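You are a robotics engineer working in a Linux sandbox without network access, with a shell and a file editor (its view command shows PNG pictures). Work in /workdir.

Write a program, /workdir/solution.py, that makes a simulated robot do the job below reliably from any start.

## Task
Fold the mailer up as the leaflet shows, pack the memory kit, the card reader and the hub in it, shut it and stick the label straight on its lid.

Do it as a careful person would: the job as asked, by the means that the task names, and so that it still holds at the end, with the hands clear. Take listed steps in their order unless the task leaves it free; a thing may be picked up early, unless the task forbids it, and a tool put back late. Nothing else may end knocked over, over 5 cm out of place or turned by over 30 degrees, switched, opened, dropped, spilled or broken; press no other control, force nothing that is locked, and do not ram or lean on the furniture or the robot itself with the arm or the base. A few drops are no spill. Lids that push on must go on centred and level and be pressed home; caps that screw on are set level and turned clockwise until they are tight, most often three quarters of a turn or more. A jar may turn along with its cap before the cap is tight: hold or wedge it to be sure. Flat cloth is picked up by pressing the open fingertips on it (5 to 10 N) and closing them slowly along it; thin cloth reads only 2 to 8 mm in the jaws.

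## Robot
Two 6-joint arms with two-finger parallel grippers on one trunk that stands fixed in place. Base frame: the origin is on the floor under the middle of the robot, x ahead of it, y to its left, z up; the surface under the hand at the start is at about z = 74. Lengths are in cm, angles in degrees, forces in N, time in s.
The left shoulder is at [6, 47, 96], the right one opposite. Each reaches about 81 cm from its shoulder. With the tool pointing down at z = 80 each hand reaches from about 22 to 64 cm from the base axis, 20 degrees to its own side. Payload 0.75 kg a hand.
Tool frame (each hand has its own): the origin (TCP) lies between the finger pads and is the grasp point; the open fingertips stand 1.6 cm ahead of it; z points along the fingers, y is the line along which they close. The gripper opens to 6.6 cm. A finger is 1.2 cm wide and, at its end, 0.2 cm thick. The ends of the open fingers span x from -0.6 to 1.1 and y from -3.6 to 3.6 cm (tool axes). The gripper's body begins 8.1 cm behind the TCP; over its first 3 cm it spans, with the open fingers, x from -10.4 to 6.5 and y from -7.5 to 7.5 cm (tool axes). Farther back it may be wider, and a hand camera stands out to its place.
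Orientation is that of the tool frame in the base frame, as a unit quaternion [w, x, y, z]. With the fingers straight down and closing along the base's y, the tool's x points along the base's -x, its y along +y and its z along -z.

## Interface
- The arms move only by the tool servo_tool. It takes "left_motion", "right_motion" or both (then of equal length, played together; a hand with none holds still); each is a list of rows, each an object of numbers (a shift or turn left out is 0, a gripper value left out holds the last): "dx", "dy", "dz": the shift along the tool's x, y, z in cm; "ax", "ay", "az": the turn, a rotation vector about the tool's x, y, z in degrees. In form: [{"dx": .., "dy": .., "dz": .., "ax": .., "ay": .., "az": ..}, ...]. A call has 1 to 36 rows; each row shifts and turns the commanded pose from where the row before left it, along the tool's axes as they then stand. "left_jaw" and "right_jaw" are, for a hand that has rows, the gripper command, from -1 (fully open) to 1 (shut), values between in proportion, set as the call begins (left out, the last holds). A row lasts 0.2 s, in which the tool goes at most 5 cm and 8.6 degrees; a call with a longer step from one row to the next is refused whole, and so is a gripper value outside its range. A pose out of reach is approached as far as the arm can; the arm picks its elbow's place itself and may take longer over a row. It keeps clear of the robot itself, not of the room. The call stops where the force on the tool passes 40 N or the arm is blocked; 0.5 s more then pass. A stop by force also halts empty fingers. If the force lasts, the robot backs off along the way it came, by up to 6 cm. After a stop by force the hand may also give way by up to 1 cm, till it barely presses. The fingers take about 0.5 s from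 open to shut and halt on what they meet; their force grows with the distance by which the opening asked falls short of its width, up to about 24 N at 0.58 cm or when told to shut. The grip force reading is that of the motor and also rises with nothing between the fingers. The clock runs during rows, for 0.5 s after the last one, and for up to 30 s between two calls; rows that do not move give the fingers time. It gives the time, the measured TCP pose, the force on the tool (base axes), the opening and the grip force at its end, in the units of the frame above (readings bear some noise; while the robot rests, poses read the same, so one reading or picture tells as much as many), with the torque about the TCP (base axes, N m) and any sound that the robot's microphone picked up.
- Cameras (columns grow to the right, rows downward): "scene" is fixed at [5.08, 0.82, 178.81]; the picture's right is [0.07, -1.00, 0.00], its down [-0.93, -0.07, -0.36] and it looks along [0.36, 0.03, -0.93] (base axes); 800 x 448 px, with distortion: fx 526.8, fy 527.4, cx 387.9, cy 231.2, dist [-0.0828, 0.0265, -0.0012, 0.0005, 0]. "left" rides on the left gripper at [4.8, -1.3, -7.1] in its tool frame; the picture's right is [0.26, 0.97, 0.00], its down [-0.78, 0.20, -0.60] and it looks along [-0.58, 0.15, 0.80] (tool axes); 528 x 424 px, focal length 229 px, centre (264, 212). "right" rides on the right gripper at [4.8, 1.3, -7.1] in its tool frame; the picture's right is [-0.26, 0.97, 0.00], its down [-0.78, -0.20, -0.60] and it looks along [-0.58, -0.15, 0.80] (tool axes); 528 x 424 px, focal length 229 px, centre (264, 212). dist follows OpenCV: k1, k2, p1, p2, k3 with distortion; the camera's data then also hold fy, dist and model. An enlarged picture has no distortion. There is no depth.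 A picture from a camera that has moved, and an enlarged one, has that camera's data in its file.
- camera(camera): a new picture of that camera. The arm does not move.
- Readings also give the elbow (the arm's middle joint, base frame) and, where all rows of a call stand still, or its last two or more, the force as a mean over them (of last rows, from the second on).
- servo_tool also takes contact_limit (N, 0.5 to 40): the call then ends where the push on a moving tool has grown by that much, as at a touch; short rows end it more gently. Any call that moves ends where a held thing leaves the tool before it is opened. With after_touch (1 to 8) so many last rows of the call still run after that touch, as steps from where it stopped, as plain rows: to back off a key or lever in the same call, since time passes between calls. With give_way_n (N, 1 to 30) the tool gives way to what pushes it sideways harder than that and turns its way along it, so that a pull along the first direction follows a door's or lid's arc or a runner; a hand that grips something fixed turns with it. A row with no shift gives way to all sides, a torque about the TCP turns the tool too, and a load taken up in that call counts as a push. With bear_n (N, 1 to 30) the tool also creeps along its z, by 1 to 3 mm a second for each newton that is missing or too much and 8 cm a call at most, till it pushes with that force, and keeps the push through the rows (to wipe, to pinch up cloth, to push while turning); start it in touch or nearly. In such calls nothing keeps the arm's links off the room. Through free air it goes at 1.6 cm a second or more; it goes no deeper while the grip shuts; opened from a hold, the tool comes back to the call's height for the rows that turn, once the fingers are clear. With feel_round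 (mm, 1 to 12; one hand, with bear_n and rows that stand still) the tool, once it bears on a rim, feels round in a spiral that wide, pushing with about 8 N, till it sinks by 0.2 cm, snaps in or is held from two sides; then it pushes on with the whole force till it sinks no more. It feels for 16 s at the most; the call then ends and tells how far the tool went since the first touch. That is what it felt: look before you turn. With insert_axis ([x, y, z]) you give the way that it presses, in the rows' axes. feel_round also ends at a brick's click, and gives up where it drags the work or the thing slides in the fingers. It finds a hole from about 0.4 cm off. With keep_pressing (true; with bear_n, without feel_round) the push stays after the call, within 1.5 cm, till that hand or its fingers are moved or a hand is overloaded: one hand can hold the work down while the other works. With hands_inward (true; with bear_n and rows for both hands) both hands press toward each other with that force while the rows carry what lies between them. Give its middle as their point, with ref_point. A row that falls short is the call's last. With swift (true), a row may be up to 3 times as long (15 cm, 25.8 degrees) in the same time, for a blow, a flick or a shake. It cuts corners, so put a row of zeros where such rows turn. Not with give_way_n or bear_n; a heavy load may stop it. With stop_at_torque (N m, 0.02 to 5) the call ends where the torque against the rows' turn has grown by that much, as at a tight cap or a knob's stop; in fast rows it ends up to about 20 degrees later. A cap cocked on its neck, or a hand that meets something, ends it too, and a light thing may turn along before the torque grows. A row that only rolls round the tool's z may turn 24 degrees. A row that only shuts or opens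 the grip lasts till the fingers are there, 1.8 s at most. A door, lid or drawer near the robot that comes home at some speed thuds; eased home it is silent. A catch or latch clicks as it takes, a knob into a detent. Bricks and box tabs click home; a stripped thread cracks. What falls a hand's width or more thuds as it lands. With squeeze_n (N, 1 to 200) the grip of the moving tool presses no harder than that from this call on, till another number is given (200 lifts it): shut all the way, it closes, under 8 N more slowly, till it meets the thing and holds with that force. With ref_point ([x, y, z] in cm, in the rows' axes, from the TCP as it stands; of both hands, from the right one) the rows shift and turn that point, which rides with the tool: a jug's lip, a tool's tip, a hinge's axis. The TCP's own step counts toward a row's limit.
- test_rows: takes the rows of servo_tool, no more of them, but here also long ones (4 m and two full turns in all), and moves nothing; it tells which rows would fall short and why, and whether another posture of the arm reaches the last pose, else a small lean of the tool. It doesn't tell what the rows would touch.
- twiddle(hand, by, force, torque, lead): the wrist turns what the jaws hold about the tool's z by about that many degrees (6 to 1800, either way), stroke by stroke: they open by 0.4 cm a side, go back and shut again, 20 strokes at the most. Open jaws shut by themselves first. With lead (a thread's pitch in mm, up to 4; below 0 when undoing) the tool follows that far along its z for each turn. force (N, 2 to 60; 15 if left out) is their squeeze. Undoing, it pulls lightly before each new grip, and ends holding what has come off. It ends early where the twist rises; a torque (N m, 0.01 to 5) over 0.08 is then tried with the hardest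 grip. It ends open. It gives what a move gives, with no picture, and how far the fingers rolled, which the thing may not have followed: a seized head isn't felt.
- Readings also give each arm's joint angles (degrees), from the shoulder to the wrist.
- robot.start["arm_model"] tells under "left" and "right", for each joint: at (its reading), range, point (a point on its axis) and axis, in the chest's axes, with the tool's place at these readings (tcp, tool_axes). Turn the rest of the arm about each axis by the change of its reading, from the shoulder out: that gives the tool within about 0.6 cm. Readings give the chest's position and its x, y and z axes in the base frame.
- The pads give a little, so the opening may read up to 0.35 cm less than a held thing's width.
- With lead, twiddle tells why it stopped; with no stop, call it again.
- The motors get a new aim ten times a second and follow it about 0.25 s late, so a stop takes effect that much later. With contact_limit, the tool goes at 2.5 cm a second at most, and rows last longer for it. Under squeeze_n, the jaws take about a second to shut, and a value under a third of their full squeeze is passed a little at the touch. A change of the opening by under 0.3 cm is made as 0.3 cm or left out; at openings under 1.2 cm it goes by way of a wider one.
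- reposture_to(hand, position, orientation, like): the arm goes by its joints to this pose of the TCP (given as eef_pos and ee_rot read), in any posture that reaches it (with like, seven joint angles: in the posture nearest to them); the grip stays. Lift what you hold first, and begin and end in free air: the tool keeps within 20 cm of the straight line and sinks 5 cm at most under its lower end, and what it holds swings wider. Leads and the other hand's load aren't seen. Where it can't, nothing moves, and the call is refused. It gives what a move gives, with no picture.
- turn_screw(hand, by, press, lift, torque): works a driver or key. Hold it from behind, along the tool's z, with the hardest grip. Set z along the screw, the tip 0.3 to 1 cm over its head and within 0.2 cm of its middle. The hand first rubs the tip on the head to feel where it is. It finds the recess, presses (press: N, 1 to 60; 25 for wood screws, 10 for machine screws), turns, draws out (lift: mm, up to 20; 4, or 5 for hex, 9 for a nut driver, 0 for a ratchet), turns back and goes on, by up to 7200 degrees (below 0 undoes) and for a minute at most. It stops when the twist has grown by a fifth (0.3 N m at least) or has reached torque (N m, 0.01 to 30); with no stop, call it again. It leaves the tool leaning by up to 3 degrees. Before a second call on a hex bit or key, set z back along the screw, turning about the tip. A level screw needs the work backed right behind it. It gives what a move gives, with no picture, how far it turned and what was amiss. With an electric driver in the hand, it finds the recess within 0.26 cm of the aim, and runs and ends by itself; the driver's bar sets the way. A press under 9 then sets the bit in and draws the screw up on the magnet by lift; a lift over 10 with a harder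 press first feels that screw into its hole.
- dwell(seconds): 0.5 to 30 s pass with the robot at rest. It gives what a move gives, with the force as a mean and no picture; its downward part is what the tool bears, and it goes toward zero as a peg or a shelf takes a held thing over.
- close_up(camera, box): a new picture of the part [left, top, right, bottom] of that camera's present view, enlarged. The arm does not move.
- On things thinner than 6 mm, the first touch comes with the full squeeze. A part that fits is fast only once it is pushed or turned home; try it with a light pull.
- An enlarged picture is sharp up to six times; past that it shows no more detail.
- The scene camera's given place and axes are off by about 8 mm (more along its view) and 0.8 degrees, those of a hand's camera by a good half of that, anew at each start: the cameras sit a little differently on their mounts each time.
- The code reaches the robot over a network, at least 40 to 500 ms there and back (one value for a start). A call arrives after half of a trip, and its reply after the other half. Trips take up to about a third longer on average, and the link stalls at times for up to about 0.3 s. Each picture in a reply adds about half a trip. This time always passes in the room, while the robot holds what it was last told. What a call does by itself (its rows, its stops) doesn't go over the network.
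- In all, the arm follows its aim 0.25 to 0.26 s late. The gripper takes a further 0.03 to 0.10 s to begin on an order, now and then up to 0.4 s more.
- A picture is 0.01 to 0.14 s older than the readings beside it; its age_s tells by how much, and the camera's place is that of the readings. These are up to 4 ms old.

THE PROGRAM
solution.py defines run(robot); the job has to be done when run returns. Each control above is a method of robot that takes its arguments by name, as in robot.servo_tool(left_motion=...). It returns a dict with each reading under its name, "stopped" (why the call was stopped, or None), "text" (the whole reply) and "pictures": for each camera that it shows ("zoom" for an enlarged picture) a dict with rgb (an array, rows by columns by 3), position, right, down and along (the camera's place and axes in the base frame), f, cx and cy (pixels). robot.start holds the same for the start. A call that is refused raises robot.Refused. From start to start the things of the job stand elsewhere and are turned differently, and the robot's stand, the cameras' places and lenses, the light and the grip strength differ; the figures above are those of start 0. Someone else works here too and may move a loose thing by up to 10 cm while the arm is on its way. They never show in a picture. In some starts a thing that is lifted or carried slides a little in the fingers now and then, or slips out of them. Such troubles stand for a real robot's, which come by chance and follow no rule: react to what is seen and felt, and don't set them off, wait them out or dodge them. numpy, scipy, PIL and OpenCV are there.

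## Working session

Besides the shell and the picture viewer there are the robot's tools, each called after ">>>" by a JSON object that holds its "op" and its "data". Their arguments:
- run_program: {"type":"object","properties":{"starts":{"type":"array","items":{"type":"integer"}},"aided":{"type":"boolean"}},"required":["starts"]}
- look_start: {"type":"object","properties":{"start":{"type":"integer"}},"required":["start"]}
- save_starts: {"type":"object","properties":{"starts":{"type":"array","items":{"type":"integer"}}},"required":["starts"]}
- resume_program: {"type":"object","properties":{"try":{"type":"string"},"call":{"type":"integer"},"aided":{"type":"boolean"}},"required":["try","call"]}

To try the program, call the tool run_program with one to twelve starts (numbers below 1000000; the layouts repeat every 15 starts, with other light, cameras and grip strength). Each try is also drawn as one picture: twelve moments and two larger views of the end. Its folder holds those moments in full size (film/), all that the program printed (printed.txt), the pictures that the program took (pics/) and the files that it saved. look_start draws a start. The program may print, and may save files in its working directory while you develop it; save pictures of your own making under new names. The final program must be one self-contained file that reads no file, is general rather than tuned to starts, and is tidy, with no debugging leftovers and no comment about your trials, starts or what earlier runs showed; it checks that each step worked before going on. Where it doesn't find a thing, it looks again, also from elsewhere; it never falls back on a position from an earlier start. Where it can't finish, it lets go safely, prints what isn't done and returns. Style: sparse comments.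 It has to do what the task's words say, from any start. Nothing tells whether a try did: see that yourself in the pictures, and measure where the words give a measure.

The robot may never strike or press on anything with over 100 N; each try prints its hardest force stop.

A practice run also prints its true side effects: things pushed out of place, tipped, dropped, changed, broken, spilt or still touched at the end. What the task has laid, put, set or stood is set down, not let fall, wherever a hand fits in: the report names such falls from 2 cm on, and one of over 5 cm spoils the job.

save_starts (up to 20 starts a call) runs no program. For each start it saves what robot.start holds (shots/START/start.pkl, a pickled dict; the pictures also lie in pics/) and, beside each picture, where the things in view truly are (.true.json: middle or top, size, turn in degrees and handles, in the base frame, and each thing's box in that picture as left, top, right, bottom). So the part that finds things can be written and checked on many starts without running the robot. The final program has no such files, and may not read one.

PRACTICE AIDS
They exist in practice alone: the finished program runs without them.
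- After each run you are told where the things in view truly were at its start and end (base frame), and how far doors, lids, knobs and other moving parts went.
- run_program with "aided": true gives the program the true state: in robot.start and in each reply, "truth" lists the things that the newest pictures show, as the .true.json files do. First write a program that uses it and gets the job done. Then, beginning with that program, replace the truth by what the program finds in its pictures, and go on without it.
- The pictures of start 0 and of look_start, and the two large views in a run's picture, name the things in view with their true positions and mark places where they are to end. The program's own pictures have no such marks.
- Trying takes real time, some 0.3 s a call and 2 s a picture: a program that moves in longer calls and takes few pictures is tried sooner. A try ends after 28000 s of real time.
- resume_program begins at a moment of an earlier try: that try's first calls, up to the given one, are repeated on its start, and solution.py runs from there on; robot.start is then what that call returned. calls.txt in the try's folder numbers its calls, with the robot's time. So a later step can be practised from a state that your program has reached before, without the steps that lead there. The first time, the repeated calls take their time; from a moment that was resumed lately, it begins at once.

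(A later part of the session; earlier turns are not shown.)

>>> {"op": "run_program", "data": {"starts": [135,136,137,138,139,140,141,142,143,145,146,149], "aided": true}}

```text
start 135: the program ran to its end; ended at 1349 s after 781 calls; force stops 1, the hardest at 45 N; side effects: none; picture: runs/104_start135/film.png
truly, at the start (base frame, cm): mailer middle [33.1, 8.8, 74.1], turned -71.0 degrees; memory kit middle [41.6, 40.1, 75.2], turned 67.0 degrees; mailer inside top [33.4, 8.9, 74.3], turned -71.0 degrees; card reader middle [48.6, 37.1, 75.2], turned 67.0 degrees; hub middle [55.6, 34.1, 75.2], turned 67.0 degrees; label middle [46.3, -39.5, 81.5], turned -59.0 degrees; mailer right front ear middle [28.6, -4.7, 74.1], turned to -0.0 degrees (shut 90.0, open 0.0); mailer right outer wall middle [37.1, -3.1, 74.1], turned to -0.0 degrees (shut 90.0, open 0.0); mailer right wall top middle [38.2, -6.5, 74.1], turned to 0.0 degrees (shut 90.0, open 0.0); mailer front wall middle [24.9, 6.1, 74.1], turned to 0.0 degrees (shut 90.0, open 0.0); mailer right inner wall middle [39.3, -9.9, 74.1], turned to 0.0 degrees (shut 90.0, open 0.0); mailer left inner wall middle [26.8, 27.5, 74.1], turned to 0.0 degrees (shut 90.0, open 0.0); mailer left wall top middle [27.9, 24.1, 74.1], turned to 0.0 degrees (shut 90.0, open 0.0); mailer left back ear middle [37.5, 22.3, 74.1], turned to 0.0 degrees (shut 90.0, open 0.0); mailer right back ear middle [44.8, 0.7, 74.1], turned to 0.0 degrees (shut 90.0, open 0.0); mailer left outer wall middle [29.0, 20.8, 74.1], turned to -0.0 degrees (shut 90.0, open 0.0)
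truly, at the end (base frame, cm): mailer middle [35.5, 13.5, 74.1], turned -87.0 degrees; label middle [35.4, 12.7, 80.6], turned -86.0 degrees; mailer right wall top middle [35.9, 4.5, 80.6], turned to 93.8 degrees (shut 90.0, open 0.0); mailer left wall top middle [35.1, 22.6, 80.6], turned to 94.0 degrees (shut 90.0, open 0.0); mailer right outer wall middle [35.9, 4.2, 77.4], turned to 89.6 degrees (shut 90.0, open 0.0); mailer right front ear middle [32.8, 4.4, 77.3], turned to 89.5 degrees (shut 90.0, open 0.0); mailer right lid wing middle [36.0, 5.4, 78.0], turned to 90.2 degrees (shut 90.0, open 0.0); mailer left outer wall middle [35.1, 22.9, 77.4], turned to 89.6 degrees (shut 90.0, open 0.0); mailer left lid wing middle [35.3, 21.7, 78.0], turned to 91.3 degrees (shut 90.0, open 0.0); mailer right inner wall middle [35.8, 4.9, 77.4], turned to 85.5 degrees (shut 90.0, open 0.0); mailer left inner wall middle [35.1, 22.2, 77.4], turned to 85.3 degrees (shut 90.0, open 0.0); mailer lid middle [35.5, 13.5, 80.4], turned to 91.5 degrees (shut 90.0, open 0.0); mailer front wall middle [30.0, 13.3, 77.4], turned to 89.4 degrees (shut 90.0, open 0.0); mailer tuck flap middle [30.3, 13.3, 77.3], turned to 88.1 degrees (shut 90.0, open 0.0); mailer back wall middle [40.8, 13.8, 77.4], turned to 91.0 degrees (shut 90.0, open 0.0); order tray middle [48.6, 37.1, 74.4], turned 67.0 degrees
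truly, parts that move: mailer right front ear turns from 90 (shut) to 0 (open) degrees: -0 at the start, -26.2 to 166.4 on the way, 89.5 at the end; mailer right outer wall turns from 90 (shut) to 0 (open) degrees: -0 at the start, -0 to 90.4 on the way, 89.6 at the end; mailer right wall top turns from 90 (shut) to 0 (open) degrees: 0 at the start, 0 to 98.3 on the way, 93.8 at the end; mailer front wall turns from 90 (shut) to 0 (open) degrees: 0 at the start, 0 to 146 on the way, 89.4 at the end; mailer right inner wall turns from 90 (shut) to 0 (open) degrees: 0 at the start, 0 to 102 on the way, 85.5 at the end; mailer left inner wall turns from 90 (shut) to 0 (open) degrees: 0 at the start, 0 to 100.3 on the way, 85.3 at the end; mailer left wall top turns from 90 (shut) to 0 (open) degrees: 0 at the start, -0.2 to 98.3 on the way, 94 at the end; mailer left back ear turns from 90 (shut) to 0 (open) degrees: 0 at the start, -46.5 to 163.1 on the way, 89.5 at the end

start 136: the program ran to its end; ended at 1463 s after 876 calls; force stops 0; side effects: none; picture: runs/104_start136/film.png
truly, at the start (base frame, cm): mailer middle [36.8, 7.6, 74.1], turned -113.0 degrees; memory kit middle [42.1, 39.2, 75.2], turned 92.0 degrees; mailer inside top [37.2, 7.4, 74.3], turned -113.0 degrees; card reader middle [49.7, 39.4, 75.2], turned 92.0 degrees; hub middle [57.3, 39.6, 75.2], turned 92.0 degrees; label middle [43.1, -29.7, 81.5], turned -119.0 degrees; mailer right front ear middle [24.5, 0.4, 74.1], turned to -0.0 degrees (shut 90.0, open 0.0); mailer right outer wall middle [31.9, -4.0, 74.1], turned to -0.0 degrees (shut 90.0, open 0.0); mailer right wall top middle [30.5, -7.3, 74.1], turned to 0.0 degrees (shut 90.0, open 0.0); order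 tray middle [49.7, 39.4, 74.4], turned 92.0 degrees; mailer right inner wall middle [29.1, -10.6, 74.1], turned to 0.0 degrees (shut 90.0, open 0.0); mailer left inner wall middle [44.5, 25.7, 74.1], turned to 0.0 degrees (shut 90.0, open 0.0); mailer front wall middle [28.9, 10.9, 74.1], turned to 0.0 degrees (shut 90.0, open 0.0); mailer right back ear middle [40.2, -6.2, 74.1], turned to 0.0 degrees (shut 90.0, open 0.0); mailer left wall top middle [43.1, 22.5, 74.1], turned to 0.0 degrees (shut 90.0, open 0.0); mailer left front ear middle [33.4, 21.4, 74.1], turned to -0.0 degrees (shut 90.0, open 0.0)
truly, at the end (base frame, cm): mailer middle [30.0, 5.4, 74.2], turned -73.0 degrees; card reader middle [29.4, 5.4, 76.7], turned 106.0 degrees; hub middle [29.4, 5.4, 78.3], turned 106.0 degrees; label middle [43.1, -29.7, 81.5], turned -119.0 degrees; mailer left wall top middle [27.4, 14.1, 80.6], turned to 93.7 degrees (shut 90.0, open 0.0); mailer left lid wing middle [29.6, 13.8, 85.4], turned to 92.4 degrees (shut 90.0, open 0.0); mailer right wall top middle [32.6, -3.2, 80.6], turned to 94.9 degrees (shut 90.0, open 0.0); mailer right lid wing middle [34.3, -1.8, 85.5], turned to 90.9 degrees (shut 90.0, open 0.0); mailer left outer wall middle [27.3, 14.4, 77.4], turned to 89.6 degrees (shut 90.0, open 0.0); mailer left inner wall middle [27.5, 13.7, 77.4], turned to 85.7 degrees (shut 90.0, open 0.0); mailer right outer wall middle [32.7, -3.5, 77.4], turned to 89.6 degrees (shut 90.0, open 0.0); mailer tuck flap middle [30.8, 5.7, 91.8], turned to 65.4 degrees (shut 90.0, open 0.0); mailer front wall middle [24.8, 3.9, 77.4], turned to 89.5 degrees (shut 90.0, open 0.0); mailer lid middle [34.3, 6.7, 85.8], turned to 8.1 degrees (shut 90.0, open 0.0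); mailer back wall middle [35.1, 7.0, 77.4], turned to 91.0 degrees (shut 90.0, open 0.0); label feeder middle [46.8, -31.8, 77.7], turned -119.0 degrees
truly, parts that move: mailer right front ear turns from 90 (shut) to 0 (open) degrees: -0 at the start, -21.7 to 172 on the way, 89.5 at the end; mailer right outer wall turns from 90 (shut) to 0 (open) degrees: -0 at the start, -0.9 to 90.4 on the way, 89.6 at the end; mailer right wall top turns from 90 (shut) to 0 (open) degrees: 0 at the start, 0 to 98.4 on the way, 94.9 at the end; mailer right inner wall turns from 90 (shut) to 0 (open) degrees: 0 at the start, -0.1 to 103.9 on the way, 85.1 at the end; mailer left inner wall turns from 90 (shut) to 0 (open) degrees: 0 at the start, -0.1 to 105 on the way, 85.7 at the end; mailer front wall turns from 90 (shut) to 0 (open) degrees: 0 at the start, 0 to 144.3 on the way, 89.5 at the end; mailer right back ear turns from 90 (shut) to 0 (open) degrees: 0 at the start, -40.2 to 158.6 on the way, 89.5 at the end; mailer left wall top turns from 90 (shut) to 0 (open) degrees: 0 at the start, -0.2 to 98.1 on the way, 93.7 at the end

start 137: the program ran to its end; ended at 1332 s after 783 calls; force stops 0; side effects: none; picture: runs/104_start137/film.png
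truly, at the start (base frame, cm): mailer middle [32.4, 0.1, 74.1], turned -95.0 degrees; memory kit middle [29.2, 39.7, 75.2], turned 102.0 degrees; mailer inside top [32.8, 0.1, 74.3], turned -95.0 degrees; card reader middle [36.6, 41.2, 75.2], turned 102.0 degrees; hub middle [44.1, 42.7, 75.2], turned 102.0 degrees; label middle [35.8, -39.3, 81.5], turned -52.0 degrees; mailer back wall middle [41.1, -0.6, 74.1], turned to -0.0 degrees (shut 90.0, open 0.0); mailer right outer wall middle [31.4, -12.4, 74.1], turned to -0.0 degrees (shut 90.0, open 0.0); order tray middle [36.6, 41.2, 74.4], turned 102.0 degrees; mailer right back ear middle [40.0, -11.9, 74.1], turned to 0.0 degrees (shut 90.0, open 0.0); mailer front wall middle [23.8, 0.8, 74.1], turned to 0.0 degrees (shut 90.0, open 0.0); mailer right wall top middle [31.1, -16.0, 74.1], turned to 0.0 degrees (shut 90.0, open 0.0); mailer right front ear middle [23.0, -10.5, 74.1], turned to -0.0 degrees (shut 90.0, open 0.0); mailer lid middle [49.5, -1.2, 74.1], turned to -0.0 degrees (shut 90.0, open 0.0); mailer left back ear middle [41.8, 10.8, 74.1], turned to 0.0 degrees (shut 90.0, open 0.0); mailer right lid wing middle [48.7, -11.8, 74.1], turned to 0.0 degrees (shut 90.0, open 0.0)
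truly, at the end (base frame, cm): mailer middle [35.5, 12.8, 74.1], turned -86.0 degrees; label middle [35.8, 12.0, 80.6], turned -86.0 degrees; mailer left wall top middle [34.9, 21.8, 80.6], turned to 93.6 degrees (shut 90.0, open 0.0); mailer right wall top middle [36.1, 3.8, 80.6], turned to 93.8 degrees (shut 90.0, open 0.0); mailer left outer wall middle [34.9, 22.2, 77.4], turned to 89.6 degrees (shut 90.0, open 0.0); mailer right outer wall middle [36.2, 3.5, 77.4], turned to 89.6 degrees (shut 90.0, open 0.0); mailer left lid wing middle [35.1, 21.0, 78.0], turned to 91.6 degrees (shut 90.0, open 0.0); mailer right lid wing middle [36.2, 4.7, 78.0], turned to 90.0 degrees (shut 90.0, open 0.0); mailer right front ear middle [33.1, 3.6, 77.3], turned to 89.5 degrees (shut 90.0, open 0.0); mailer left inner wall middle [34.9, 21.5, 77.4], turned to 85.7 degrees (shut 90.0, open 0.0); mailer right inner wall middle [36.1, 4.2, 77.4], turned to 85.6 degrees (shut 90.0, open 0.0); mailer lid middle [35.6, 12.8, 80.4], turned to 91.5 degrees (shut 90.0, open 0.0); order tray middle [36.6, 41.2, 74.4], turned 102.0 degrees; mailer front wall middle [30.1, 12.5, 77.4], turned to 89.4 degrees (shut 90.0, open 0.0); mailer tuck flap middle [30.4, 12.5, 77.3], turned to 88.1 degrees (shut 90.0, open 0.0); mailer back wall middle [40.9, 13.2, 77.4], turned to 91.0 degrees (shut 90.0, open 0.0)
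truly, parts that move: mailer back wall turns from 90 (shut) to 0 (open) degrees: -0 at the start, -0 to 111.2 on the way, 91 at the end; mailer right outer wall turns from 90 (shut) to 0 (open) degrees: -0 at the start, -0 to 90.5 on the way, 89.6 at the end; mailer right back ear turns from 90 (shut) to 0 (open) degrees: 0 at the start, -77.1 to 161.1 on the way, 89.8 at the end; mailer front wall turns from 90 (shut) to 0 (open) degrees: 0 at the start, 0 to 142.7 on the way, 89.4 at the end; mailer right wall top turns from 90 (shut) to 0 (open) degrees: 0 at the start, -0.2 to 98.4 on the way, 93.8 at the end; mailer right front ear turns from 90 (shut) to 0 (open) degrees: -0 at the start, -17.3 to 172 on the way, 89.5 at the end; mailer lid turns from 90 (shut) to 0 (open) degrees: -0 at the start, -83.5 to 92.5 on the way, 91.5 at the end; mailer left back ear turns from 90 (shut) to 0 (open) degrees: 0 at the start, -44.5 to 164.5 on the way, 89.5 at the end

start 138: the program ran to its end; ended at 1566 s after 931 calls; force stops 0; side effects: none; picture: runs/104_start138/film.png
truly, at the start (base frame, cm): mailer middle [35.4, 11.3, 74.1], turned -87.0 degrees; memory kit middle [45.4, 42.0, 75.2], turned 82.0 degrees; mailer inside top [35.8, 11.4, 74.3], turned -87.0 degrees; card reader middle [52.9, 40.9, 75.2], turned 82.0 degrees; hub middle [60.5, 39.9, 75.2], turned 82.0 degrees; label middle [32.9, -32.3, 81.5], turned -95.0 degrees; mailer right wall top middle [36.1, -4.8, 74.1], turned to 0.0 degrees (shut 90.0, open 0.0); mailer right outer wall middle [35.9, -1.2, 74.1], turned to -0.0 degrees (shut 90.0, open 0.0); mailer right inner wall middle [36.3, -8.4, 74.1], turned to 0.0 degrees (shut 90.0, open 0.0); mailer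 right front ear middle [27.4, -0.4, 74.1], turned to -0.0 degrees (shut 90.0, open 0.0); mailer right back ear middle [44.4, 0.4, 74.1], turned to 0.0 degrees (shut 90.0, open 0.0); mailer front wall middle [26.7, 10.9, 74.1], turned to 0.0 degrees (shut 90.0, open 0.0); mailer back wall middle [44.0, 11.7, 74.1], turned to -0.0 degrees (shut 90.0, open 0.0); mailer left inner wall middle [34.5, 31.0, 74.1], turned to 0.0 degrees (shut 90.0, open 0.0); mailer right lid wing middle [53.0, 1.5, 74.1], turned to 0.0 degrees (shut 90.0, open 0.0); mailer left wall top middle [34.6, 27.5, 74.1], turned to 0.0 degrees (shut 90.0, open 0.0)
truly, at the end (base frame, cm): label middle [32.9, -32.3, 81.5], turned -95.0 degrees; mailer right wall top middle [35.8, 4.0, 80.6], turned to 94.5 degrees (shut 90.0, open 0.0); mailer left wall top middle [34.3, 22.0, 80.6], turned to 93.6 degrees (shut 90.0, open 0.0); mailer right outer wall middle [35.8, 3.7, 77.4], turned to 89.6 degrees (shut 90.0, open 0.0); mailer right lid wing middle [35.8, 4.9, 78.0], turned to 90.3 degrees (shut 90.0, open 0.0); mailer left outer wall middle [34.3, 22.3, 77.4], turned to 89.6 degrees (shut 90.0, open 0.0); mailer left lid wing middle [34.5, 21.1, 78.0], turned to 91.9 degrees (shut 90.0, open 0.0); mailer right inner wall middle [35.8, 4.4, 77.4], turned to 84.8 degrees (shut 90.0, open 0.0); mailer left inner wall middle [34.3, 21.6, 77.4], turned to 85.7 degrees (shut 90.0, open 0.0); mailer lid middle [35.1, 13.0, 80.4], turned to 91.3 degrees (shut 90.0, open 0.0); mailer tuck flap middle [29.9, 12.6, 77.3], turned to 88.3 degrees (shut 90.0, open 0.0); mailer front wall middle [29.6, 12.6, 77.4], turned to 89.2 degrees (shut 90.0, open 0.0); mailer back wall middle [40.4, 13.5, 77.4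], turned to 91.2 degrees (shut 90.0, open 0.0); order tray middle [52.9, 40.9, 74.4], turned 82.0 degrees; label feeder middle [37.2, -32.7, 77.7], turned -95.0 degrees; mailer leaflet middle [77.9, 5.1, 87.3], turned -86.0 degrees
truly, parts that move: mailer right wall top turns from 90 (shut) to 0 (open) degrees: 0 at the start, 0 to 98.6 on the way, 94.5 at the end; mailer right outer wall turns from 90 (shut) to 0 (open) degrees: -0 at the start, -0.1 to 90.5 on the way, 89.6 at the end; mailer right inner wall turns from 90 (shut) to 0 (open) degrees: 0 at the start, 0 to 100.8 on the way, 84.8 at the end; mailer right front ear turns from 90 (shut) to 0 (open) degrees: -0 at the start, -12.2 to 172 on the way, 89.5 at the end; mailer right back ear turns from 90 (shut) to 0 (open) degrees: 0 at the start, -50.7 to 160.7 on the way, 89.5 at the end; mailer front wall turns from 90 (shut) to 0 (open) degrees: 0 at the start, 0 to 140.8 on the way, 89.2 at the end; mailer back wall turns from 90 (shut) to 0 (open) degrees: -0 at the start, -0 to 115.6 on the way, 91.2 at the end; mailer left inner wall turns from 90 (shut) to 0 (open) degrees: 0 at the start, 0 to 101.3 on the way, 85.7 at the end

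start 139: the program ran to its end; ended at 1751 s after 984 calls; force stops 9, the hardest at 53 N; side effects: none; picture: runs/104_start139/film.png
truly, at the start (base frame, cm): mailer middle [37.6, 14.1, 74.1], turned -63.0 degrees; memory kit middle [42.9, 51.1, 75.2], turned -125.0 degrees; mailer inside top [38.0, 14.3, 74.3], turned -63.0 degrees; card reader middle [36.7, 55.5, 75.2], turned -125.0 degrees; hub middle [30.5, 59.9, 75.2], turned -125.0 degrees; label middle [43.3, -23.1, 81.5], turned -122.0 degrees; mailer front wall middle [30.0, 10.1, 74.1], turned to 0.0 degrees (shut 90.0, open 0.0); mailer right front ear middle [35.3, 0.1, 74.1], turned to -0.0 degrees (shut 90.0, open 0.0); mailer right outer wall middle [43.4, 2.9, 74.1], turned to -0.0 degrees (shut 90.0, open 0.0); mailer left front ear middle [24.8, 20.3, 74.1], turned to -0.0 degrees (shut 90.0, open 0.0); mailer right wall top middle [45.1, -0.3, 74.1], turned to 0.0 degrees (shut 90.0, open 0.0); mailer right inner wall middle [46.7, -3.4, 74.1], turned to 0.0 degrees (shut 90.0, open 0.0); mailer left outer wall middle [31.8, 25.3, 74.1], turned to -0.0 degrees (shut 90.0, open 0.0); mailer back wall middle [45.3, 18.1, 74.1], turned to -0.0 degrees (shut 90.0, open 0.0); mailer right back ear middle [50.4, 7.9, 74.1], turned to 0.0 degrees (shut 90.0, open 0.0); mailer left inner wall middle [28.6, 31.6, 74.1], turned to 0.0 degrees (shut 90.0, open 0.0)
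truly, at the end (base frame, cm): card reader middle [29.0, 18.5, 76.7], turned 92.0 degrees; hub middle [28.9, 19.6, 78.3], turned 92.0 degrees; label middle [43.3, -23.1, 81.5], turned -122.0 degrees; mailer right wall top middle [31.8, 10.2, 80.6], turned to 93.3 degrees (shut 90.0, open 0.0); mailer left wall top middle [31.2, 28.2, 80.6], turned to 93.3 degrees (shut 90.0, open 0.0); mailer right lid wing middle [31.5, 11.1, 79.7], turned to 91.4 degrees (shut 90.0, open 0.0); mailer left lid wing middle [31.0, 27.3, 79.7], turned to 91.9 degrees (shut 90.0, open 0.0); mailer right outer wall middle [31.8, 9.9, 77.4], turned to 89.6 degrees (shut 90.0, open 0.0); mailer left outer wall middle [31.2, 28.6, 77.4], turned to 89.6 degrees (shut 90.0, open 0.0); mailer right inner wall middle [31.8, 10.6, 77.4], turned to 86.0 degrees (shut 90.0, open 0.0); mailer left front ear middle [28.2, 28.1, 77.3], turned to 89.5 degrees (shut 90.0, open 0.0); mailer lid middle [31.9, 19.2, 82.0], turned to 75.3 degrees (shut 90.0, open 0.0); mailer tuck flap middle [26.6, 19.1, 80.5], turned to 99.9 degrees (shut 90.0, open 0.0); mailer front wall middle [26.1, 19.0, 77.4], turned to 88.7 degrees (shut 90.0, open 0.0); mailer back wall middle [37.0, 19.4, 77.4], turned to 89.6 degrees (shut 90.0, open 0.0); order tray middle [36.7, 55.5, 74.4], turned -125.0 degrees
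truly, parts that move: mailer front wall turns from 90 (shut) to 0 (open) degrees: 0 at the start, 0 to 148.9 on the way, 88.7 at the end; mailer right front ear turns from 90 (shut) to 0 (open) degrees: -0 at the start, -34.8 to 172 on the way, 89.5 at the end; mailer right outer wall turns from 90 (shut) to 0 (open) degrees: -0 at the start, -0 to 90.4 on the way, 89.6 at the end; mailer left front ear turns from 90 (shut) to 0 (open) degrees: -0 at the start, -34.8 to 168.3 on the way, 89.5 at the end; mailer right wall top turns from 90 (shut) to 0 (open) degrees: 0 at the start, -0.4 to 99 on the way, 93.3 at the end; mailer right inner wall turns from 90 (shut) to 0 (open) degrees: 0 at the start, 0 to 106.2 on the way, 86 at the end; mailer left outer wall turns from 90 (shut) to 0 (open) degrees: -0 at the start, -0 to 90.5 on the way, 89.6 at the end; mailer back wall turns from 90 (shut) to 0 (open) degrees: -0 at the start, -0 to 117.4 on the way, 89.6 at the end

start 140: the program ran to its end; ended at 1593 s after 891 calls; force stops 0; side effects: none; picture: runs/104_start140/film.png
truly, at the start (base frame, cm): mailer middle [34.3, 8.9, 74.1], turned -129.0 degrees; memory kit middle [45.7, 40.2, 75.2], turned 146.0 degrees; mailer inside top [34.6, 8.6, 74.3], turned -129.0 degrees; card reader middle [50.0, 46.5, 75.2], turned 146.0 degrees; hub middle [54.2, 52.8, 75.2], turned 146.0 degrees; label middle [45.6, -25.8, 81.5], turned -100.0 degrees; mailer right outer wall middle [26.4, -1.0, 74.1], turned to -0.0 degrees (shut 90.0, open 0.0); mailer right wall top middle [24.2, -3.8, 74.1], turned to 0.0 degrees (shut 90.0, open 0.0); mailer right front ear middle [20.5, 5.3, 74.1], turned to -0.0 degrees (shut 90.0, open 0.0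); mailer right back ear middle [33.8, -5.3, 74.1], turned to 0.0 degrees (shut 90.0, open 0.0); mailer right inner wall middle [22.0, -6.5, 74.1], turned to 0.0 degrees (shut 90.0, open 0.0); mailer front wall middle [27.5, 14.3, 74.1], turned to 0.0 degrees (shut 90.0, open 0.0); mailer back wall middle [41.0, 3.5, 74.1], turned to -0.0 degrees (shut 90.0, open 0.0); mailer left front ear middle [34.7, 23.1, 74.1], turned to -0.0 degrees (shut 90.0, open 0.0); mailer right lid wing middle [41.0, -10.1, 74.1], turned to 0.0 degrees (shut 90.0, open 0.0); mailer lid middle [47.7, -1.8, 74.1], turned to -0.0 degrees (shut 90.0, open 0.0)
truly, at the end (base frame, cm): mailer middle [33.5, 9.1, 74.1], turned -79.0 degrees; memory kit middle [33.8, 8.9, 75.1], turned 101.0 degrees; mailer inside top [33.9, 9.2, 74.3], turned -79.0 degrees; card reader middle [34.2, 8.9, 76.7], turned 100.0 degrees; hub middle [33.7, 9.3, 78.3], turned 101.0 degrees; label middle [45.6, -25.8, 81.5], turned -100.0 degrees; mailer left wall top middle [31.8, 18.0, 80.6], turned to 93.7 degrees (shut 90.0, open 0.0); mailer right wall top middle [35.2, 0.3, 80.6], turned to 94.3 degrees (shut 90.0, open 0.0); mailer right lid wing middle [37.2, 1.5, 85.5], turned to 90.3 degrees (shut 90.0, open 0.0); mailer left lid wing middle [34.1, 17.5, 85.5], turned to 92.0 degrees (shut 90.0, open 0.0); mailer left outer wall middle [31.7, 18.3, 77.4], turned to 89.6 degrees (shut 90.0, open 0.0); mailer right outer wall middle [35.3, -0.1, 77.4], turned to 89.6 degrees (shut 90.0, open 0.0); mailer right inner wall middle [35.2, 0.6, 77.4], turned to 85.0 degrees (shut 90.0, open 0.0); mailer tuck flap middle [34.3, 9.3, 91.6], turned to 69.4 degrees (shut 90.0, open 0.0); mailer front wall middle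 [28.2, 8.1, 77.4], turned to 89.5 degrees (shut 90.0, open 0.0); mailer lid middle [37.9, 10.0, 85.8], turned to 8.0 degrees (shut 90.0, open 0.0)
truly, parts that move: mailer right outer wall turns from 90 (shut) to 0 (open) degrees: -0 at the start, -0 to 90.4 on the way, 89.6 at the end; mailer right wall top turns from 90 (shut) to 0 (open) degrees: 0 at the start, -0.1 to 98.3 on the way, 94.3 at the end; mailer right front ear turns from 90 (shut) to 0 (open) degrees: -0 at the start, -22.3 to 168.2 on the way, 89.5 at the end; mailer right back ear turns from 90 (shut) to 0 (open) degrees: 0 at the start, -50.9 to 163 on the way, 89.5 at the end; mailer right inner wall turns from 90 (shut) to 0 (open) degrees: 0 at the start, -0.1 to 106.5 on the way, 85 at the end; mailer front wall turns from 90 (shut) to 0 (open) degrees: 0 at the start, 0 to 144.6 on the way, 89.5 at the end; mailer back wall turns from 90 (shut) to 0 (open) degrees: -0 at the start, -0 to 112.2 on the way, 91.2 at the end; mailer left front ear turns from 90 (shut) to 0 (open) degrees: -0 at the start, -22.3 to 164.7 on the way, 89.5 at the end

start 141: the program ran to its end; ended at 1465 s after 866 calls; force stops 0; side effects: none; picture: runs/104_start141/film.png
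truly, at the start (base frame, cm): mailer middle [32.5, 14.2, 74.1], turned -88.0 degrees; memory kit middle [53.7, 45.1, 75.2], turned -117.0 degrees; mailer inside top [32.9, 14.2, 74.3], turned -88.0 degrees; card reader middle [47.0, 48.5, 75.2], turned -117.0 degrees; hub middle [40.2, 52.0, 75.2], turned -117.0 degrees; label middle [34.1, -28.1, 81.5], turned -103.0 degrees; mailer right front ear middle [24.5, 2.5, 74.1], turned to -0.0 degrees (shut 90.0, open 0.0); mailer right outer wall middle [33.0, 1.6, 74.1], turned to -0.0 degrees (shut 90.0, open 0.0); mailer right wall top middle [33.2, -2.0, 74.1], turned to 0.0 degrees (shut 90.0, open 0.0); mailer right inner wall middle [33.3, -5.5, 74.1], turned to 0.0 degrees (shut 90.0, open 0.0); mailer right back ear middle [41.5, 3.2, 74.1], turned to 0.0 degrees (shut 90.0, open 0.0); mailer front wall middle [23.9, 13.8, 74.1], turned to 0.0 degrees (shut 90.0, open 0.0); mailer back wall middle [41.2, 14.5, 74.1], turned to -0.0 degrees (shut 90.0, open 0.0); mailer left inner wall middle [31.7, 33.9, 74.1], turned to 0.0 degrees (shut 90.0, open 0.0); order tray middle [47.0, 48.5, 74.4], turned -117.0 degrees; mailer right lid wing middle [50.1, 4.3, 74.1], turned to 0.0 degrees (shut 90.0, open 0.0)
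truly, at the end (base frame, cm): mailer middle [36.5, 12.4, 74.1], turned -91.0 degrees; label middle [37.2, 11.8, 80.6], turned -92.0 degrees; mailer right wall top middle [36.3, 3.4, 80.6], turned to 93.8 degrees (shut 90.0, open 0.0); mailer left wall top middle [36.8, 21.4, 80.6], turned to 94.6 degrees (shut 90.0, open 0.0); mailer right outer wall middle [36.3, 3.0, 77.4], turned to 89.6 degrees (shut 90.0, open 0.0); mailer left outer wall middle [36.8, 21.7, 77.4], turned to 89.6 degrees (shut 90.0, open 0.0); mailer right lid wing middle [36.5, 4.3, 78.0], turned to 92.3 degrees (shut 90.0, open 0.0); mailer left lid wing middle [36.9, 20.5, 78.0], turned to 92.6 degrees (shut 90.0, open 0.0); mailer left front ear middle [33.7, 21.5, 77.3], turned to 89.5 degrees (shut 90.0, open 0.0); mailer right inner wall middle [36.3, 3.8, 77.4], turned to 85.5 degrees (shut 90.0, open 0.0); mailer left inner wall middle [36.8, 21.0, 77.4], turned to 84.8 degrees (shut 90.0, open 0.0); mailer lid middle [36.6, 12.4, 80.4], turned to 91.5 degrees (shut 90.0, open 0.0); mailer front wall middle [31.1, 12.5, 77.4], turned to 89.4 degrees (shut 90.0, open 0.0); mailer tuck flap middle [31.4, 12.5, 77.3], turned to 88.1 degrees (shut 90.0, open 0.0); mailer back wall middle [41.9, 12.3, 77.4], turned to 91.0 degrees (shut 90.0, open 0.0); order tray middle [47.0, 48.5, 74.4], turned -117.0 degrees
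truly, parts that move: mailer right front ear turns from 90 (shut) to 0 (open) degrees: -0 at the start, -21.6 to 171.1 on the way, 89.5 at the end; mailer right outer wall turns from 90 (shut) to 0 (open) degrees: -0 at the start, -0 to 90.4 on the way, 89.6 at the end; mailer right wall top turns from 90 (shut) to 0 (open) degrees: 0 at the start, 0 to 98.4 on the way, 93.8 at the end; mailer right inner wall turns from 90 (shut) to 0 (open) degrees: 0 at the start, 0 to 104.8 on the way, 85.5 at the end; mailer right back ear turns from 90 (shut) to 0 (open) degrees: 0 at the start, -50.6 to 161.6 on the way, 89.6 at the end; mailer front wall turns from 90 (shut) to 0 (open) degrees: 0 at the start, 0 to 144.4 on the way, 89.4 at the end; mailer back wall turns from 90 (shut) to 0 (open) degrees: -0 at the start, -0 to 108.5 on the way, 91 at the end; mailer left inner wall turns from 90 (shut) to 0 (open) degrees: 0 at the start, 0 to 101.3 on the way, 84.8 at the end

start 142: the program ran to its end; ended at 2781 s after 1485 calls; force stops 14, the hardest at 54 N; side effects: none; picture: runs/104_start142/film.png
truly, at the start (base frame, cm): mailer middle [36.1, 14.9, 74.1], turned -90.0 degrees; memory kit middle [53.7, 51.7, 75.2], turned 0.0 degrees; mailer inside top [36.5, 14.9, 74.3], turned -90.0 degrees; card reader middle [53.7, 44.1, 75.2], turned 0.0 degrees; hub middle [53.7, 36.5, 75.2], turned 0.0 degrees; label middle [38.8, -26.5, 81.5], turned -66.0 degrees; mailer right front ear middle [27.6, 3.5, 74.1], turned to -0.0 degrees (shut 90.0, open 0.0); mailer right outer wall middle [36.1, 2.3, 74.1], turned to -0.0 degrees (shut 90.0, open 0.0); mailer right wall top middle [36.1, -1.3, 74.1], turned to 0.0 degrees (shut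 90.0, open 0.0); mailer right inner wall middle [36.1, -4.8, 74.1], turned to 0.0 degrees (shut 90.0, open 0.0); mailer front wall middle [27.4, 14.9, 74.1], turned to 0.0 degrees (shut 90.0, open 0.0); mailer left inner wall middle [36.0, 34.6, 74.1], turned to 0.0 degrees (shut 90.0, open 0.0); mailer right back ear middle [44.6, 3.5, 74.1], turned to 0.0 degrees (shut 90.0, open 0.0); mailer left wall top middle [36.1, 31.1, 74.1], turned to 0.0 degrees (shut 90.0, open 0.0); mailer left outer wall middle [36.1, 27.5, 74.1], turned to -0.0 degrees (shut 90.0, open 0.0); mailer left front ear middle [27.5, 26.3, 74.1], turned to -0.0 degrees (shut 90.0, open 0.0)
truly, at the end (base frame, cm): mailer middle [23.4, -34.1, 74.1], turned 92.0 degrees; memory kit middle [24.3, -32.5, 75.1], turned 93.0 degrees; card reader middle [53.8, 44.0, 75.2], turned 1.0 degrees; hub middle [54.0, 36.4, 75.2], turned 1.0 degrees; label middle [38.8, -26.5, 81.5], turned -66.0 degrees; mailer right lid wing middle [19.8, -26.0, 86.1], turned to 90.9 degrees (shut 90.0, open 0.0); mailer right wall top middle [23.2, -25.0, 80.7], turned to 88.4 degrees (shut 90.0, open 0.0); mailer right outer wall middle [23.1, -24.7, 77.4], turned to 89.6 degrees (shut 90.0, open 0.0); mailer right inner wall middle [23.2, -25.4, 77.5], turned to 92.0 degrees (shut 90.0, open 0.0); mailer right front ear middle [26.2, -25.0, 77.3], turned to 89.5 degrees (shut 90.0, open 0.0); mailer tuck flap middle [20.1, -34.1, 91.3], turned to 90.1 degrees (shut 90.0, open 0.0); mailer lid middle [17.6, -34.2, 85.9], turned to -4.6 degrees (shut 90.0, open 0.0); mailer front wall middle [28.8, -33.9, 77.4], turned to 89.4 degrees (shut 90.0, open 0.0); label feeder middle [42.7, -24.7, 77.7], turned -66.0 degrees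; mailer left inner wall middle [23.6, -41.4, 78.2], turned to 86.1 degrees (shut 90.0, open 0.0); mailer left lid wing middle [19.6, -44.1, 86.0], turned to 44.7 degrees (shut 90.0, open 0.0)
truly, parts that move: mailer right front ear turns from 90 (shut) to 0 (open) degrees: -0 at the start, -24.2 to 169.3 on the way, 89.5 at the end; mailer right outer wall turns from 90 (shut) to 0 (open) degrees: -0 at the start, -0.5 to 90.5 on the way, 89.6 at the end; mailer right wall top turns from 90 (shut) to 0 (open) degrees: 0 at the start, 0 to 98.5 on the way, 88.4 at the end; mailer right inner wall turns from 90 (shut) to 0 (open) degrees: 0 at the start, 0 to 110.4 on the way, 92 at the end; mailer front wall turns from 90 (shut) to 0 (open) degrees: 0 at the start, 0 to 145.2 on the way, 89.4 at the end; mailer left inner wall turns from 90 (shut) to 0 (open) degrees: 0 at the start, -0.1 to 125.7 on the way, 86.1 at the end; mailer right back ear turns from 90 (shut) to 0 (open) degrees: 0 at the start, -58.8 to 162.5 on the way, 89.5 at the end; mailer left wall top turns from 90 (shut) to 0 (open) degrees: 0 at the start, -0.7 to 98.5 on the way, 69 at the end

start 143: the program ran to its end; ended at 2232 s after 1272 calls; force stops 8, the hardest at 53 N; side effects: none; picture: runs/104_start143/film.png
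truly, at the start (base frame, cm): mailer middle [37.3, -8.7, 74.1], turned -109.0 degrees; memory kit middle [52.2, 21.3, 75.2], turned 172.0 degrees; mailer inside top [37.7, -8.9, 74.3], turned -109.0 degrees; card reader middle [53.2, 28.8, 75.2], turned 172.0 degrees; hub middle [54.2, 36.3, 75.2], turned 172.0 degrees; label middle [42.3, -41.3, 81.5], turned -69.0 degrees; order tray middle [53.2, 28.8, 74.4], turned 172.0 degrees; mailer left inner wall middle [43.6, 10.0, 74.1], turned to 0.0 degrees (shut 90.0, open 0.0); mailer right outer wall middle [33.3, -20.7, 74.1], turned to -0.0 degrees (shut 90.0, open 0.0); mailer right front ear middle [25.6, -16.8, 74.1], turned to -0.0 degrees (shut 90.0, open 0.0); mailer front wall middle [29.1, -6.0, 74.1], turned to 0.0 degrees (shut 90.0, open 0.0); mailer left wall top middle [42.4, 6.6, 74.1], turned to 0.0 degrees (shut 90.0, open 0.0); mailer right wall top middle [32.1, -24.1, 74.1], turned to 0.0 degrees (shut 90.0, open 0.0); mailer right back ear middle [41.7, -22.2, 74.1], turned to 0.0 degrees (shut 90.0, open 0.0); mailer back wall middle [45.5, -11.5, 74.1], turned to -0.0 degrees (shut 90.0, open 0.0); mailer right inner wall middle [31.0, -27.4, 74.1], turned to 0.0 degrees (shut 90.0, open 0.0)
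truly, at the end (base frame, cm): mailer middle [51.5, -0.6, 79.5], turned -92.0 degrees; memory kit middle [36.7, 9.9, 74.8], turned 91.0 degrees; mailer inside top [51.7, -0.7, 79.1], turned -92.0 degrees; card reader middle [53.2, 28.8, 75.2], turned 172.0 degrees; hub middle [54.2, 36.3, 75.2], turned 172.0 degrees; label middle [42.3, -41.3, 81.5], turned -69.0 degrees; mailer right outer wall middle [54.5, -10.1, 79.8], turned to 89.6 degrees (shut 90.0, open 0.0); mailer right inner wall middle [54.5, -9.4, 79.8], turned to 85.0 degrees (shut 90.0, open 0.0); mailer back wall middle [55.2, -0.8, 74.4], turned to 90.8 degrees (shut 90.0, open 0.0); mailer front wall middle [54.4, -0.7, 85.1], turned to 91.0 degrees (shut 90.0, open 0.0); mailer right lid wing middle [63.5, -9.2, 76.8], turned to 90.2 degrees (shut 90.0, open 0.0); mailer left inner wall middle [55.1, 7.9, 79.8], turned to 87.6 degrees (shut 90.0, open 0.0); mailer left outer wall middle [55.1, 8.6, 79.8], turned to 89.6 degrees (shut 90.0, open 0.0); mailer lid middle [63.6, -1.0, 74.4], turned to -8.0 degrees (shut 90.0, open 0.0); mailer left wall top middle [58.3, 8.2, 80.0], turned to 91.8 degrees (shut 90.0, open 0.0); mailer left lid wing middle [64.0, 7.1, 76.8], turned to 91.4 degrees (shut 90.0, open 0.0)
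truly, parts that move: mailer left inner wall turns from 90 (shut) to 0 (open) degrees: 0 at the start, 0 to 122.3 on the way, 87.6 at the end; mailer right outer wall turns from 90 (shut) to 0 (open) degrees: -0 at the start, -0 to 90.4 on the way, 89.6 at the end; mailer right front ear turns from 90 (shut) to 0 (open) degrees: -0 at the start, -36.5 to 167.3 on the way, 89.5 at the end; mailer front wall turns from 90 (shut) to 0 (open) degrees: 0 at the start, 0 to 149.3 on the way, 91 at the end; mailer left wall top turns from 90 (shut) to 0 (open) degrees: 0 at the start, 0 to 93.2 on the way, 91.8 at the end; mailer right wall top turns from 90 (shut) to 0 (open) degrees: 0 at the start, -0.2 to 98.2 on the way, 94.3 at the end; mailer right back ear turns from 90 (shut) to 0 (open) degrees: 0 at the start, -78.8 to 160.5 on the way, 89.5 at the end; mailer back wall turns from 90 (shut) to 0 (open) degrees: -0 at the start, -0 to 110.8 on the way, 90.8 at the end

start 145: the program ran to its end; ended at 1454 s after 819 calls; force stops 0; side effects: none; picture: runs/104_start145/film.png
truly, at the start (base frame, cm): mailer middle [33.6, -12.5, 74.1], turned -66.0 degrees; memory kit middle [36.1, 35.0, 75.2], turned 68.0 degrees; mailer inside top [33.9, -12.3, 74.3], turned -66.0 degrees; card reader middle [43.1, 32.2, 75.2], turned 68.0 degrees; hub middle [50.2, 29.3, 75.2], turned 68.0 degrees; label middle [45.1, -41.2, 81.5], turned -72.0 degrees; mailer front wall middle [25.7, -16.0, 74.1], turned to 0.0 degrees (shut 90.0, open 0.0); mailer back wall middle [41.5, -8.9, 74.1], turned to -0.0 degrees (shut 90.0, open 0.0); mailer right outer wall middle [38.7, -24.0, 74.1], turned to -0.0 degrees (shut 90.0, open 0.0); mailer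 right front ear middle [30.4, -26.3, 74.1], turned to -0.0 degrees (shut 90.0, open 0.0); mailer left outer wall middle [28.4, -1.0, 74.1], turned to -0.0 degrees (shut 90.0, open 0.0); mailer right back ear middle [46.0, -19.4, 74.1], turned to 0.0 degrees (shut 90.0, open 0.0); mailer left front ear middle [21.1, -5.6, 74.1], turned to -0.0 degrees (shut 90.0, open 0.0); mailer right wall top middle [40.2, -27.2, 74.1], turned to 0.0 degrees (shut 90.0, open 0.0); mailer left back ear middle [36.7, 1.4, 74.1], turned to 0.0 degrees (shut 90.0, open 0.0); mailer left wall top middle [26.9, 2.3, 74.1], turned to 0.0 degrees (shut 90.0, open 0.0)
truly, at the end (base frame, cm): mailer middle [35.4, 10.7, 74.1], turned -90.0 degrees; label middle [35.4, 9.8, 80.6], turned -90.0 degrees; mailer right wall top middle [35.3, 1.7, 80.6], turned to 93.8 degrees (shut 90.0, open 0.0); mailer left wall top middle [35.4, 19.7, 80.6], turned to 93.9 degrees (shut 90.0, open 0.0); mailer right outer wall middle [35.3, 1.4, 77.4], turned to 89.6 degrees (shut 90.0, open 0.0); mailer left outer wall middle [35.4, 20.1, 77.4], turned to 89.6 degrees (shut 90.0, open 0.0); mailer left lid wing middle [35.5, 18.8, 78.0], turned to 92.1 degrees (shut 90.0, open 0.0); mailer right lid wing middle [35.5, 2.8, 78.0], turned to 96.8 degrees (shut 90.0, open 0.0); mailer right inner wall middle [35.3, 2.1, 77.4], turned to 85.6 degrees (shut 90.0, open 0.0); mailer left inner wall middle [35.4, 19.4, 77.4], turned to 85.4 degrees (shut 90.0, open 0.0); order tray middle [43.1, 32.2, 74.4], turned 68.0 degrees; mailer lid middle [35.4, 10.7, 80.4], turned to 91.5 degrees (shut 90.0, open 0.0); mailer front wall middle [29.9, 10.7, 77.4], turned to 89.4 degrees (shut 90.0, open 0.0); mailer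 back wall middle [40.7, 10.7, 77.4], turned to 91.0 degrees (shut 90.0, open 0.0); label feeder middle [49.2, -39.9, 77.7], turned -72.0 degrees; mailer leaflet middle [77.6, -6.1, 87.3], turned -84.0 degrees
truly, parts that move: mailer front wall turns from 90 (shut) to 0 (open) degrees: 0 at the start, 0 to 144.6 on the way, 89.4 at the end; mailer back wall turns from 90 (shut) to 0 (open) degrees: -0 at the start, -0 to 113.6 on the way, 91 at the end; mailer right outer wall turns from 90 (shut) to 0 (open) degrees: -0 at the start, -0 to 90.5 on the way, 89.6 at the end; mailer right front ear turns from 90 (shut) to 0 (open) degrees: -0 at the start, -22.3 to 172 on the way, 89.5 at the end; mailer left outer wall turns from 90 (shut) to 0 (open) degrees: -0 at the start, -0.6 to 90.4 on the way, 89.6 at the end; mailer right back ear turns from 90 (shut) to 0 (open) degrees: 0 at the start, -78.8 to 162.2 on the way, 89.6 at the end; mailer left front ear turns from 90 (shut) to 0 (open) degrees: -0 at the start, -22.3 to 168.7 on the way, 89.5 at the end; mailer right wall top turns from 90 (shut) to 0 (open) degrees: 0 at the start, 0 to 98.3 on the way, 93.8 at the end

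start 146: the program ran to its end; ended at 1621 s after 939 calls; force stops 1, the hardest at 40 N; side effects: none; picture: runs/104_start146/film.png
truly, at the start (base frame, cm): mailer middle [38.1, -1.3, 74.1], turned -87.0 degrees; memory kit middle [49.5, 37.5, 75.2], turned 132.0 degrees; mailer inside top [38.5, -1.3, 74.3], turned -87.0 degrees; card reader middle [55.2, 42.5, 75.2], turned 132.0 degrees; hub middle [60.9, 47.5, 75.2], turned 132.0 degrees; label middle [47.0, -33.7, 81.5], turned -108.0 degrees; mailer left inner wall middle [37.2, 18.4, 74.1], turned to 0.0 degrees (shut 90.0, open 0.0); mailer right front ear middle [30.2, -13.1, 74.1], turned to -0.0 degrees (shut 90.0, open 0.0); mailer right outer wall middle [38.7, -13.9, 74.1], turned to -0.0 degrees (shut 90.0, open 0.0); mailer front wall middle [29.5, -1.7, 74.1], turned to 0.0 degrees (shut 90.0, open 0.0); mailer left wall top middle [37.3, 14.9, 74.1], turned to 0.0 degrees (shut 90.0, open 0.0); mailer right wall top middle [38.9, -17.5, 74.1], turned to 0.0 degrees (shut 90.0, open 0.0); mailer right back ear middle [47.2, -12.3, 74.1], turned to 0.0 degrees (shut 90.0, open 0.0); mailer left outer wall middle [37.5, 11.3, 74.1], turned to -0.0 degrees (shut 90.0, open 0.0); mailer right inner wall middle [39.1, -21.0, 74.1], turned to 0.0 degrees (shut 90.0, open 0.0); mailer back wall middle [46.8, -0.9, 74.1], turned to -0.0 degrees (shut 90.0, open 0.0)
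truly, at the end (base frame, cm): mailer middle [32.7, 13.4, 74.2], turned -70.0 degrees; memory kit middle [32.8, 13.3, 75.1], turned 109.0 degrees; mailer inside top [33.0, 13.6, 74.3], turned -70.0 degrees; card reader middle [33.0, 14.0, 76.7], turned 109.0 degrees; hub middle [33.3, 12.1, 78.3], turned 108.0 degrees; mailer left wall top middle [29.6, 21.9, 80.6], turned to 93.8 degrees (shut 90.0, open 0.0); mailer left lid wing middle [31.9, 21.8, 85.4], turned to 92.3 degrees (shut 90.0, open 0.0); mailer right wall top middle [35.7, 4.9, 80.6], turned to 94.8 degrees (shut 90.0, open 0.0); mailer right lid wing middle [37.3, 6.4, 85.4], turned to 90.3 degrees (shut 90.0, open 0.0); mailer right front ear middle [32.8, 3.9, 77.3], turned to 89.5 degrees (shut 90.0, open 0.0); mailer left outer wall middle [29.5, 22.2, 77.4], turned to 89.6 degrees (shut 90.0, open 0.0); mailer right outer wall middle [35.8, 4.6, 77.4], turned to 89.6 degrees (shut 90.0, open 0.0); mailer right inner wall middle [35.6, 5.3, 77.4], turned to 85.0 degrees (shut 90.0, open 0.0); mailer tuck flap middle [33.3, 13.7, 91.6], turned to 66.6 degrees (shut 90.0, open 0.0); mailer lid middle [36.8, 14.9, 85.8], turned to 9.0 degrees (shut 90.0, open 0.0); mailer front wall middle [27.5, 11.6, 77.4], turned to 89.5 degrees (shut 90.0, open 0.0)
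truly, parts that move: mailer left inner wall turns from 90 (shut) to 0 (open) degrees: 0 at the start, 0 to 108.6 on the way, 85.6 at the end; mailer right front ear turns from 90 (shut) to 0 (open) degrees: -0 at the start, -22.1 to 172 on the way, 89.5 at the end; mailer right outer wall turns from 90 (shut) to 0 (open) degrees: -0 at the start, -0 to 90.4 on the way, 89.6 at the end; mailer front wall turns from 90 (shut) to 0 (open) degrees: 0 at the start, 0 to 144.5 on the way, 89.5 at the end; mailer left wall top turns from 90 (shut) to 0 (open) degrees: 0 at the start, 0 to 98.2 on the way, 93.8 at the end; mailer right wall top turns from 90 (shut) to 0 (open) degrees: 0 at the start, 0 to 98.4 on the way, 94.8 at the end; mailer right back ear turns from 90 (shut) to 0 (open) degrees: 0 at the start, -78.5 to 161.2 on the way, 89.5 at the end; mailer left outer wall turns from 90 (shut) to 0 (open) degrees: -0 at the start, -0.6 to 90.5 on the way, 89.6 at the end

start 149: the program ran to its end; ended at 1438 s after 800 calls; force stops 0; side effects: none; picture: runs/104_start149/film.png
truly, at the start (base frame, cm): mailer middle [33.7, -0.5, 74.1], turned -118.0 degrees; memory kit middle [39.8, 47.2, 75.2], turned 44.0 degrees; mailer inside top [34.1, -0.7, 74.3], turned -118.0 degrees; card reader middle [45.1, 41.7, 75.2], turned 44.0 degrees; hub middle [50.3, 36.2, 75.2], turned 44.0 degrees; label middle [43.1, -30.4, 81.5], turned -96.0 degrees; mailer back wall middle [41.4, -4.5, 74.1], turned to -0.0 degrees (shut 90.0, open 0.0); mailer front wall middle [26.1, 3.5, 74.1], turned to 0.0 degrees (shut 90.0, open 0.0); mailer right outer wall middle [27.9, -11.7, 74.1], turned to -0.0 degrees (shut 90.0, open 0.0); mailer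 right back ear middle [36.0, -14.5, 74.1], turned to 0.0 degrees (shut 90.0, open 0.0); mailer left outer wall middle [39.5, 10.7, 74.1], turned to -0.0 degrees (shut 90.0, open 0.0); mailer right front ear middle [20.9, -6.7, 74.1], turned to -0.0 degrees (shut 90.0, open 0.0); mailer left back ear middle [46.5, 5.6, 74.1], turned to 0.0 degrees (shut 90.0, open 0.0); mailer right wall top middle [26.2, -14.9, 74.1], turned to 0.0 degrees (shut 90.0, open 0.0); mailer lid middle [48.9, -8.4, 74.1], turned to -0.0 degrees (shut 90.0, open 0.0); mailer left front ear middle [31.4, 13.5, 74.1], turned to -0.0 degrees (shut 90.0, open 0.0)
truly, at the end (base frame, cm): mailer middle [37.6, 10.7, 74.1], turned -88.0 degrees; label middle [37.9, 10.0, 80.6], turned -88.0 degrees; mailer left wall top middle [37.3, 19.7, 80.6], turned to 93.9 degrees (shut 90.0, open 0.0); mailer right wall top middle [38.0, 1.7, 80.6], turned to 94.0 degrees (shut 90.0, open 0.0); mailer left outer wall middle [37.3, 20.1, 77.4], turned to 89.6 degrees (shut 90.0, open 0.0); mailer right outer wall middle [38.0, 1.4, 77.4], turned to 89.6 degrees (shut 90.0, open 0.0); mailer left lid wing middle [37.5, 18.8, 78.0], turned to 92.7 degrees (shut 90.0, open 0.0); mailer right front ear middle [34.9, 1.6, 77.3], turned to 89.5 degrees (shut 90.0, open 0.0); mailer right lid wing middle [38.1, 2.6, 78.0], turned to 91.0 degrees (shut 90.0, open 0.0); mailer left inner wall middle [37.3, 19.4, 77.4], turned to 85.5 degrees (shut 90.0, open 0.0); mailer right inner wall middle [37.9, 2.1, 77.4], turned to 85.4 degrees (shut 90.0, open 0.0); mailer lid middle [37.7, 10.7, 80.4], turned to 91.5 degrees (shut 90.0, open 0.0); mailer front wall middle [32.2, 10.5, 77.4], turned to 89.4 degrees (shut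 90.0, open 0.0); mailer tuck flap middle [32.5, 10.5, 77.3], turned to 88.1 degrees (shut 90.0, open 0.0); mailer back wall middle [43.0, 10.9, 77.4], turned to 91.0 degrees (shut 90.0, open 0.0); order tray middle [45.1, 41.7, 74.4], turned 44.0 degrees
truly, parts that move: mailer back wall turns from 90 (shut) to 0 (open) degrees: -0 at the start, -0 to 108.7 on the way, 91 at the end; mailer front wall turns from 90 (shut) to 0 (open) degrees: 0 at the start, 0 to 152.3 on the way, 89.4 at the end; mailer right outer wall turns from 90 (shut) to 0 (open) degrees: -0 at the start, -0 to 90.5 on the way, 89.6 at the end; mailer right back ear turns from 90 (shut) to 0 (open) degrees: 0 at the start, -39.2 to 163.2 on the way, 89.5 at the end; mailer left outer wall turns from 90 (shut) to 0 (open) degrees: -0 at the start, -0 to 90.5 on the way, 89.6 at the end; mailer right front ear turns from 90 (shut) to 0 (open) degrees: -0 at the start, -41.7 to 171 on the way, 89.5 at the end; mailer left back ear turns from 90 (shut) to 0 (open) degrees: 0 at the start, -77.7 to 163.8 on the way, 89.5 at the end; mailer right wall top turns from 90 (shut) to 0 (open) degrees: 0 at the start, 0 to 98.3 on the way, 94 at the end
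```

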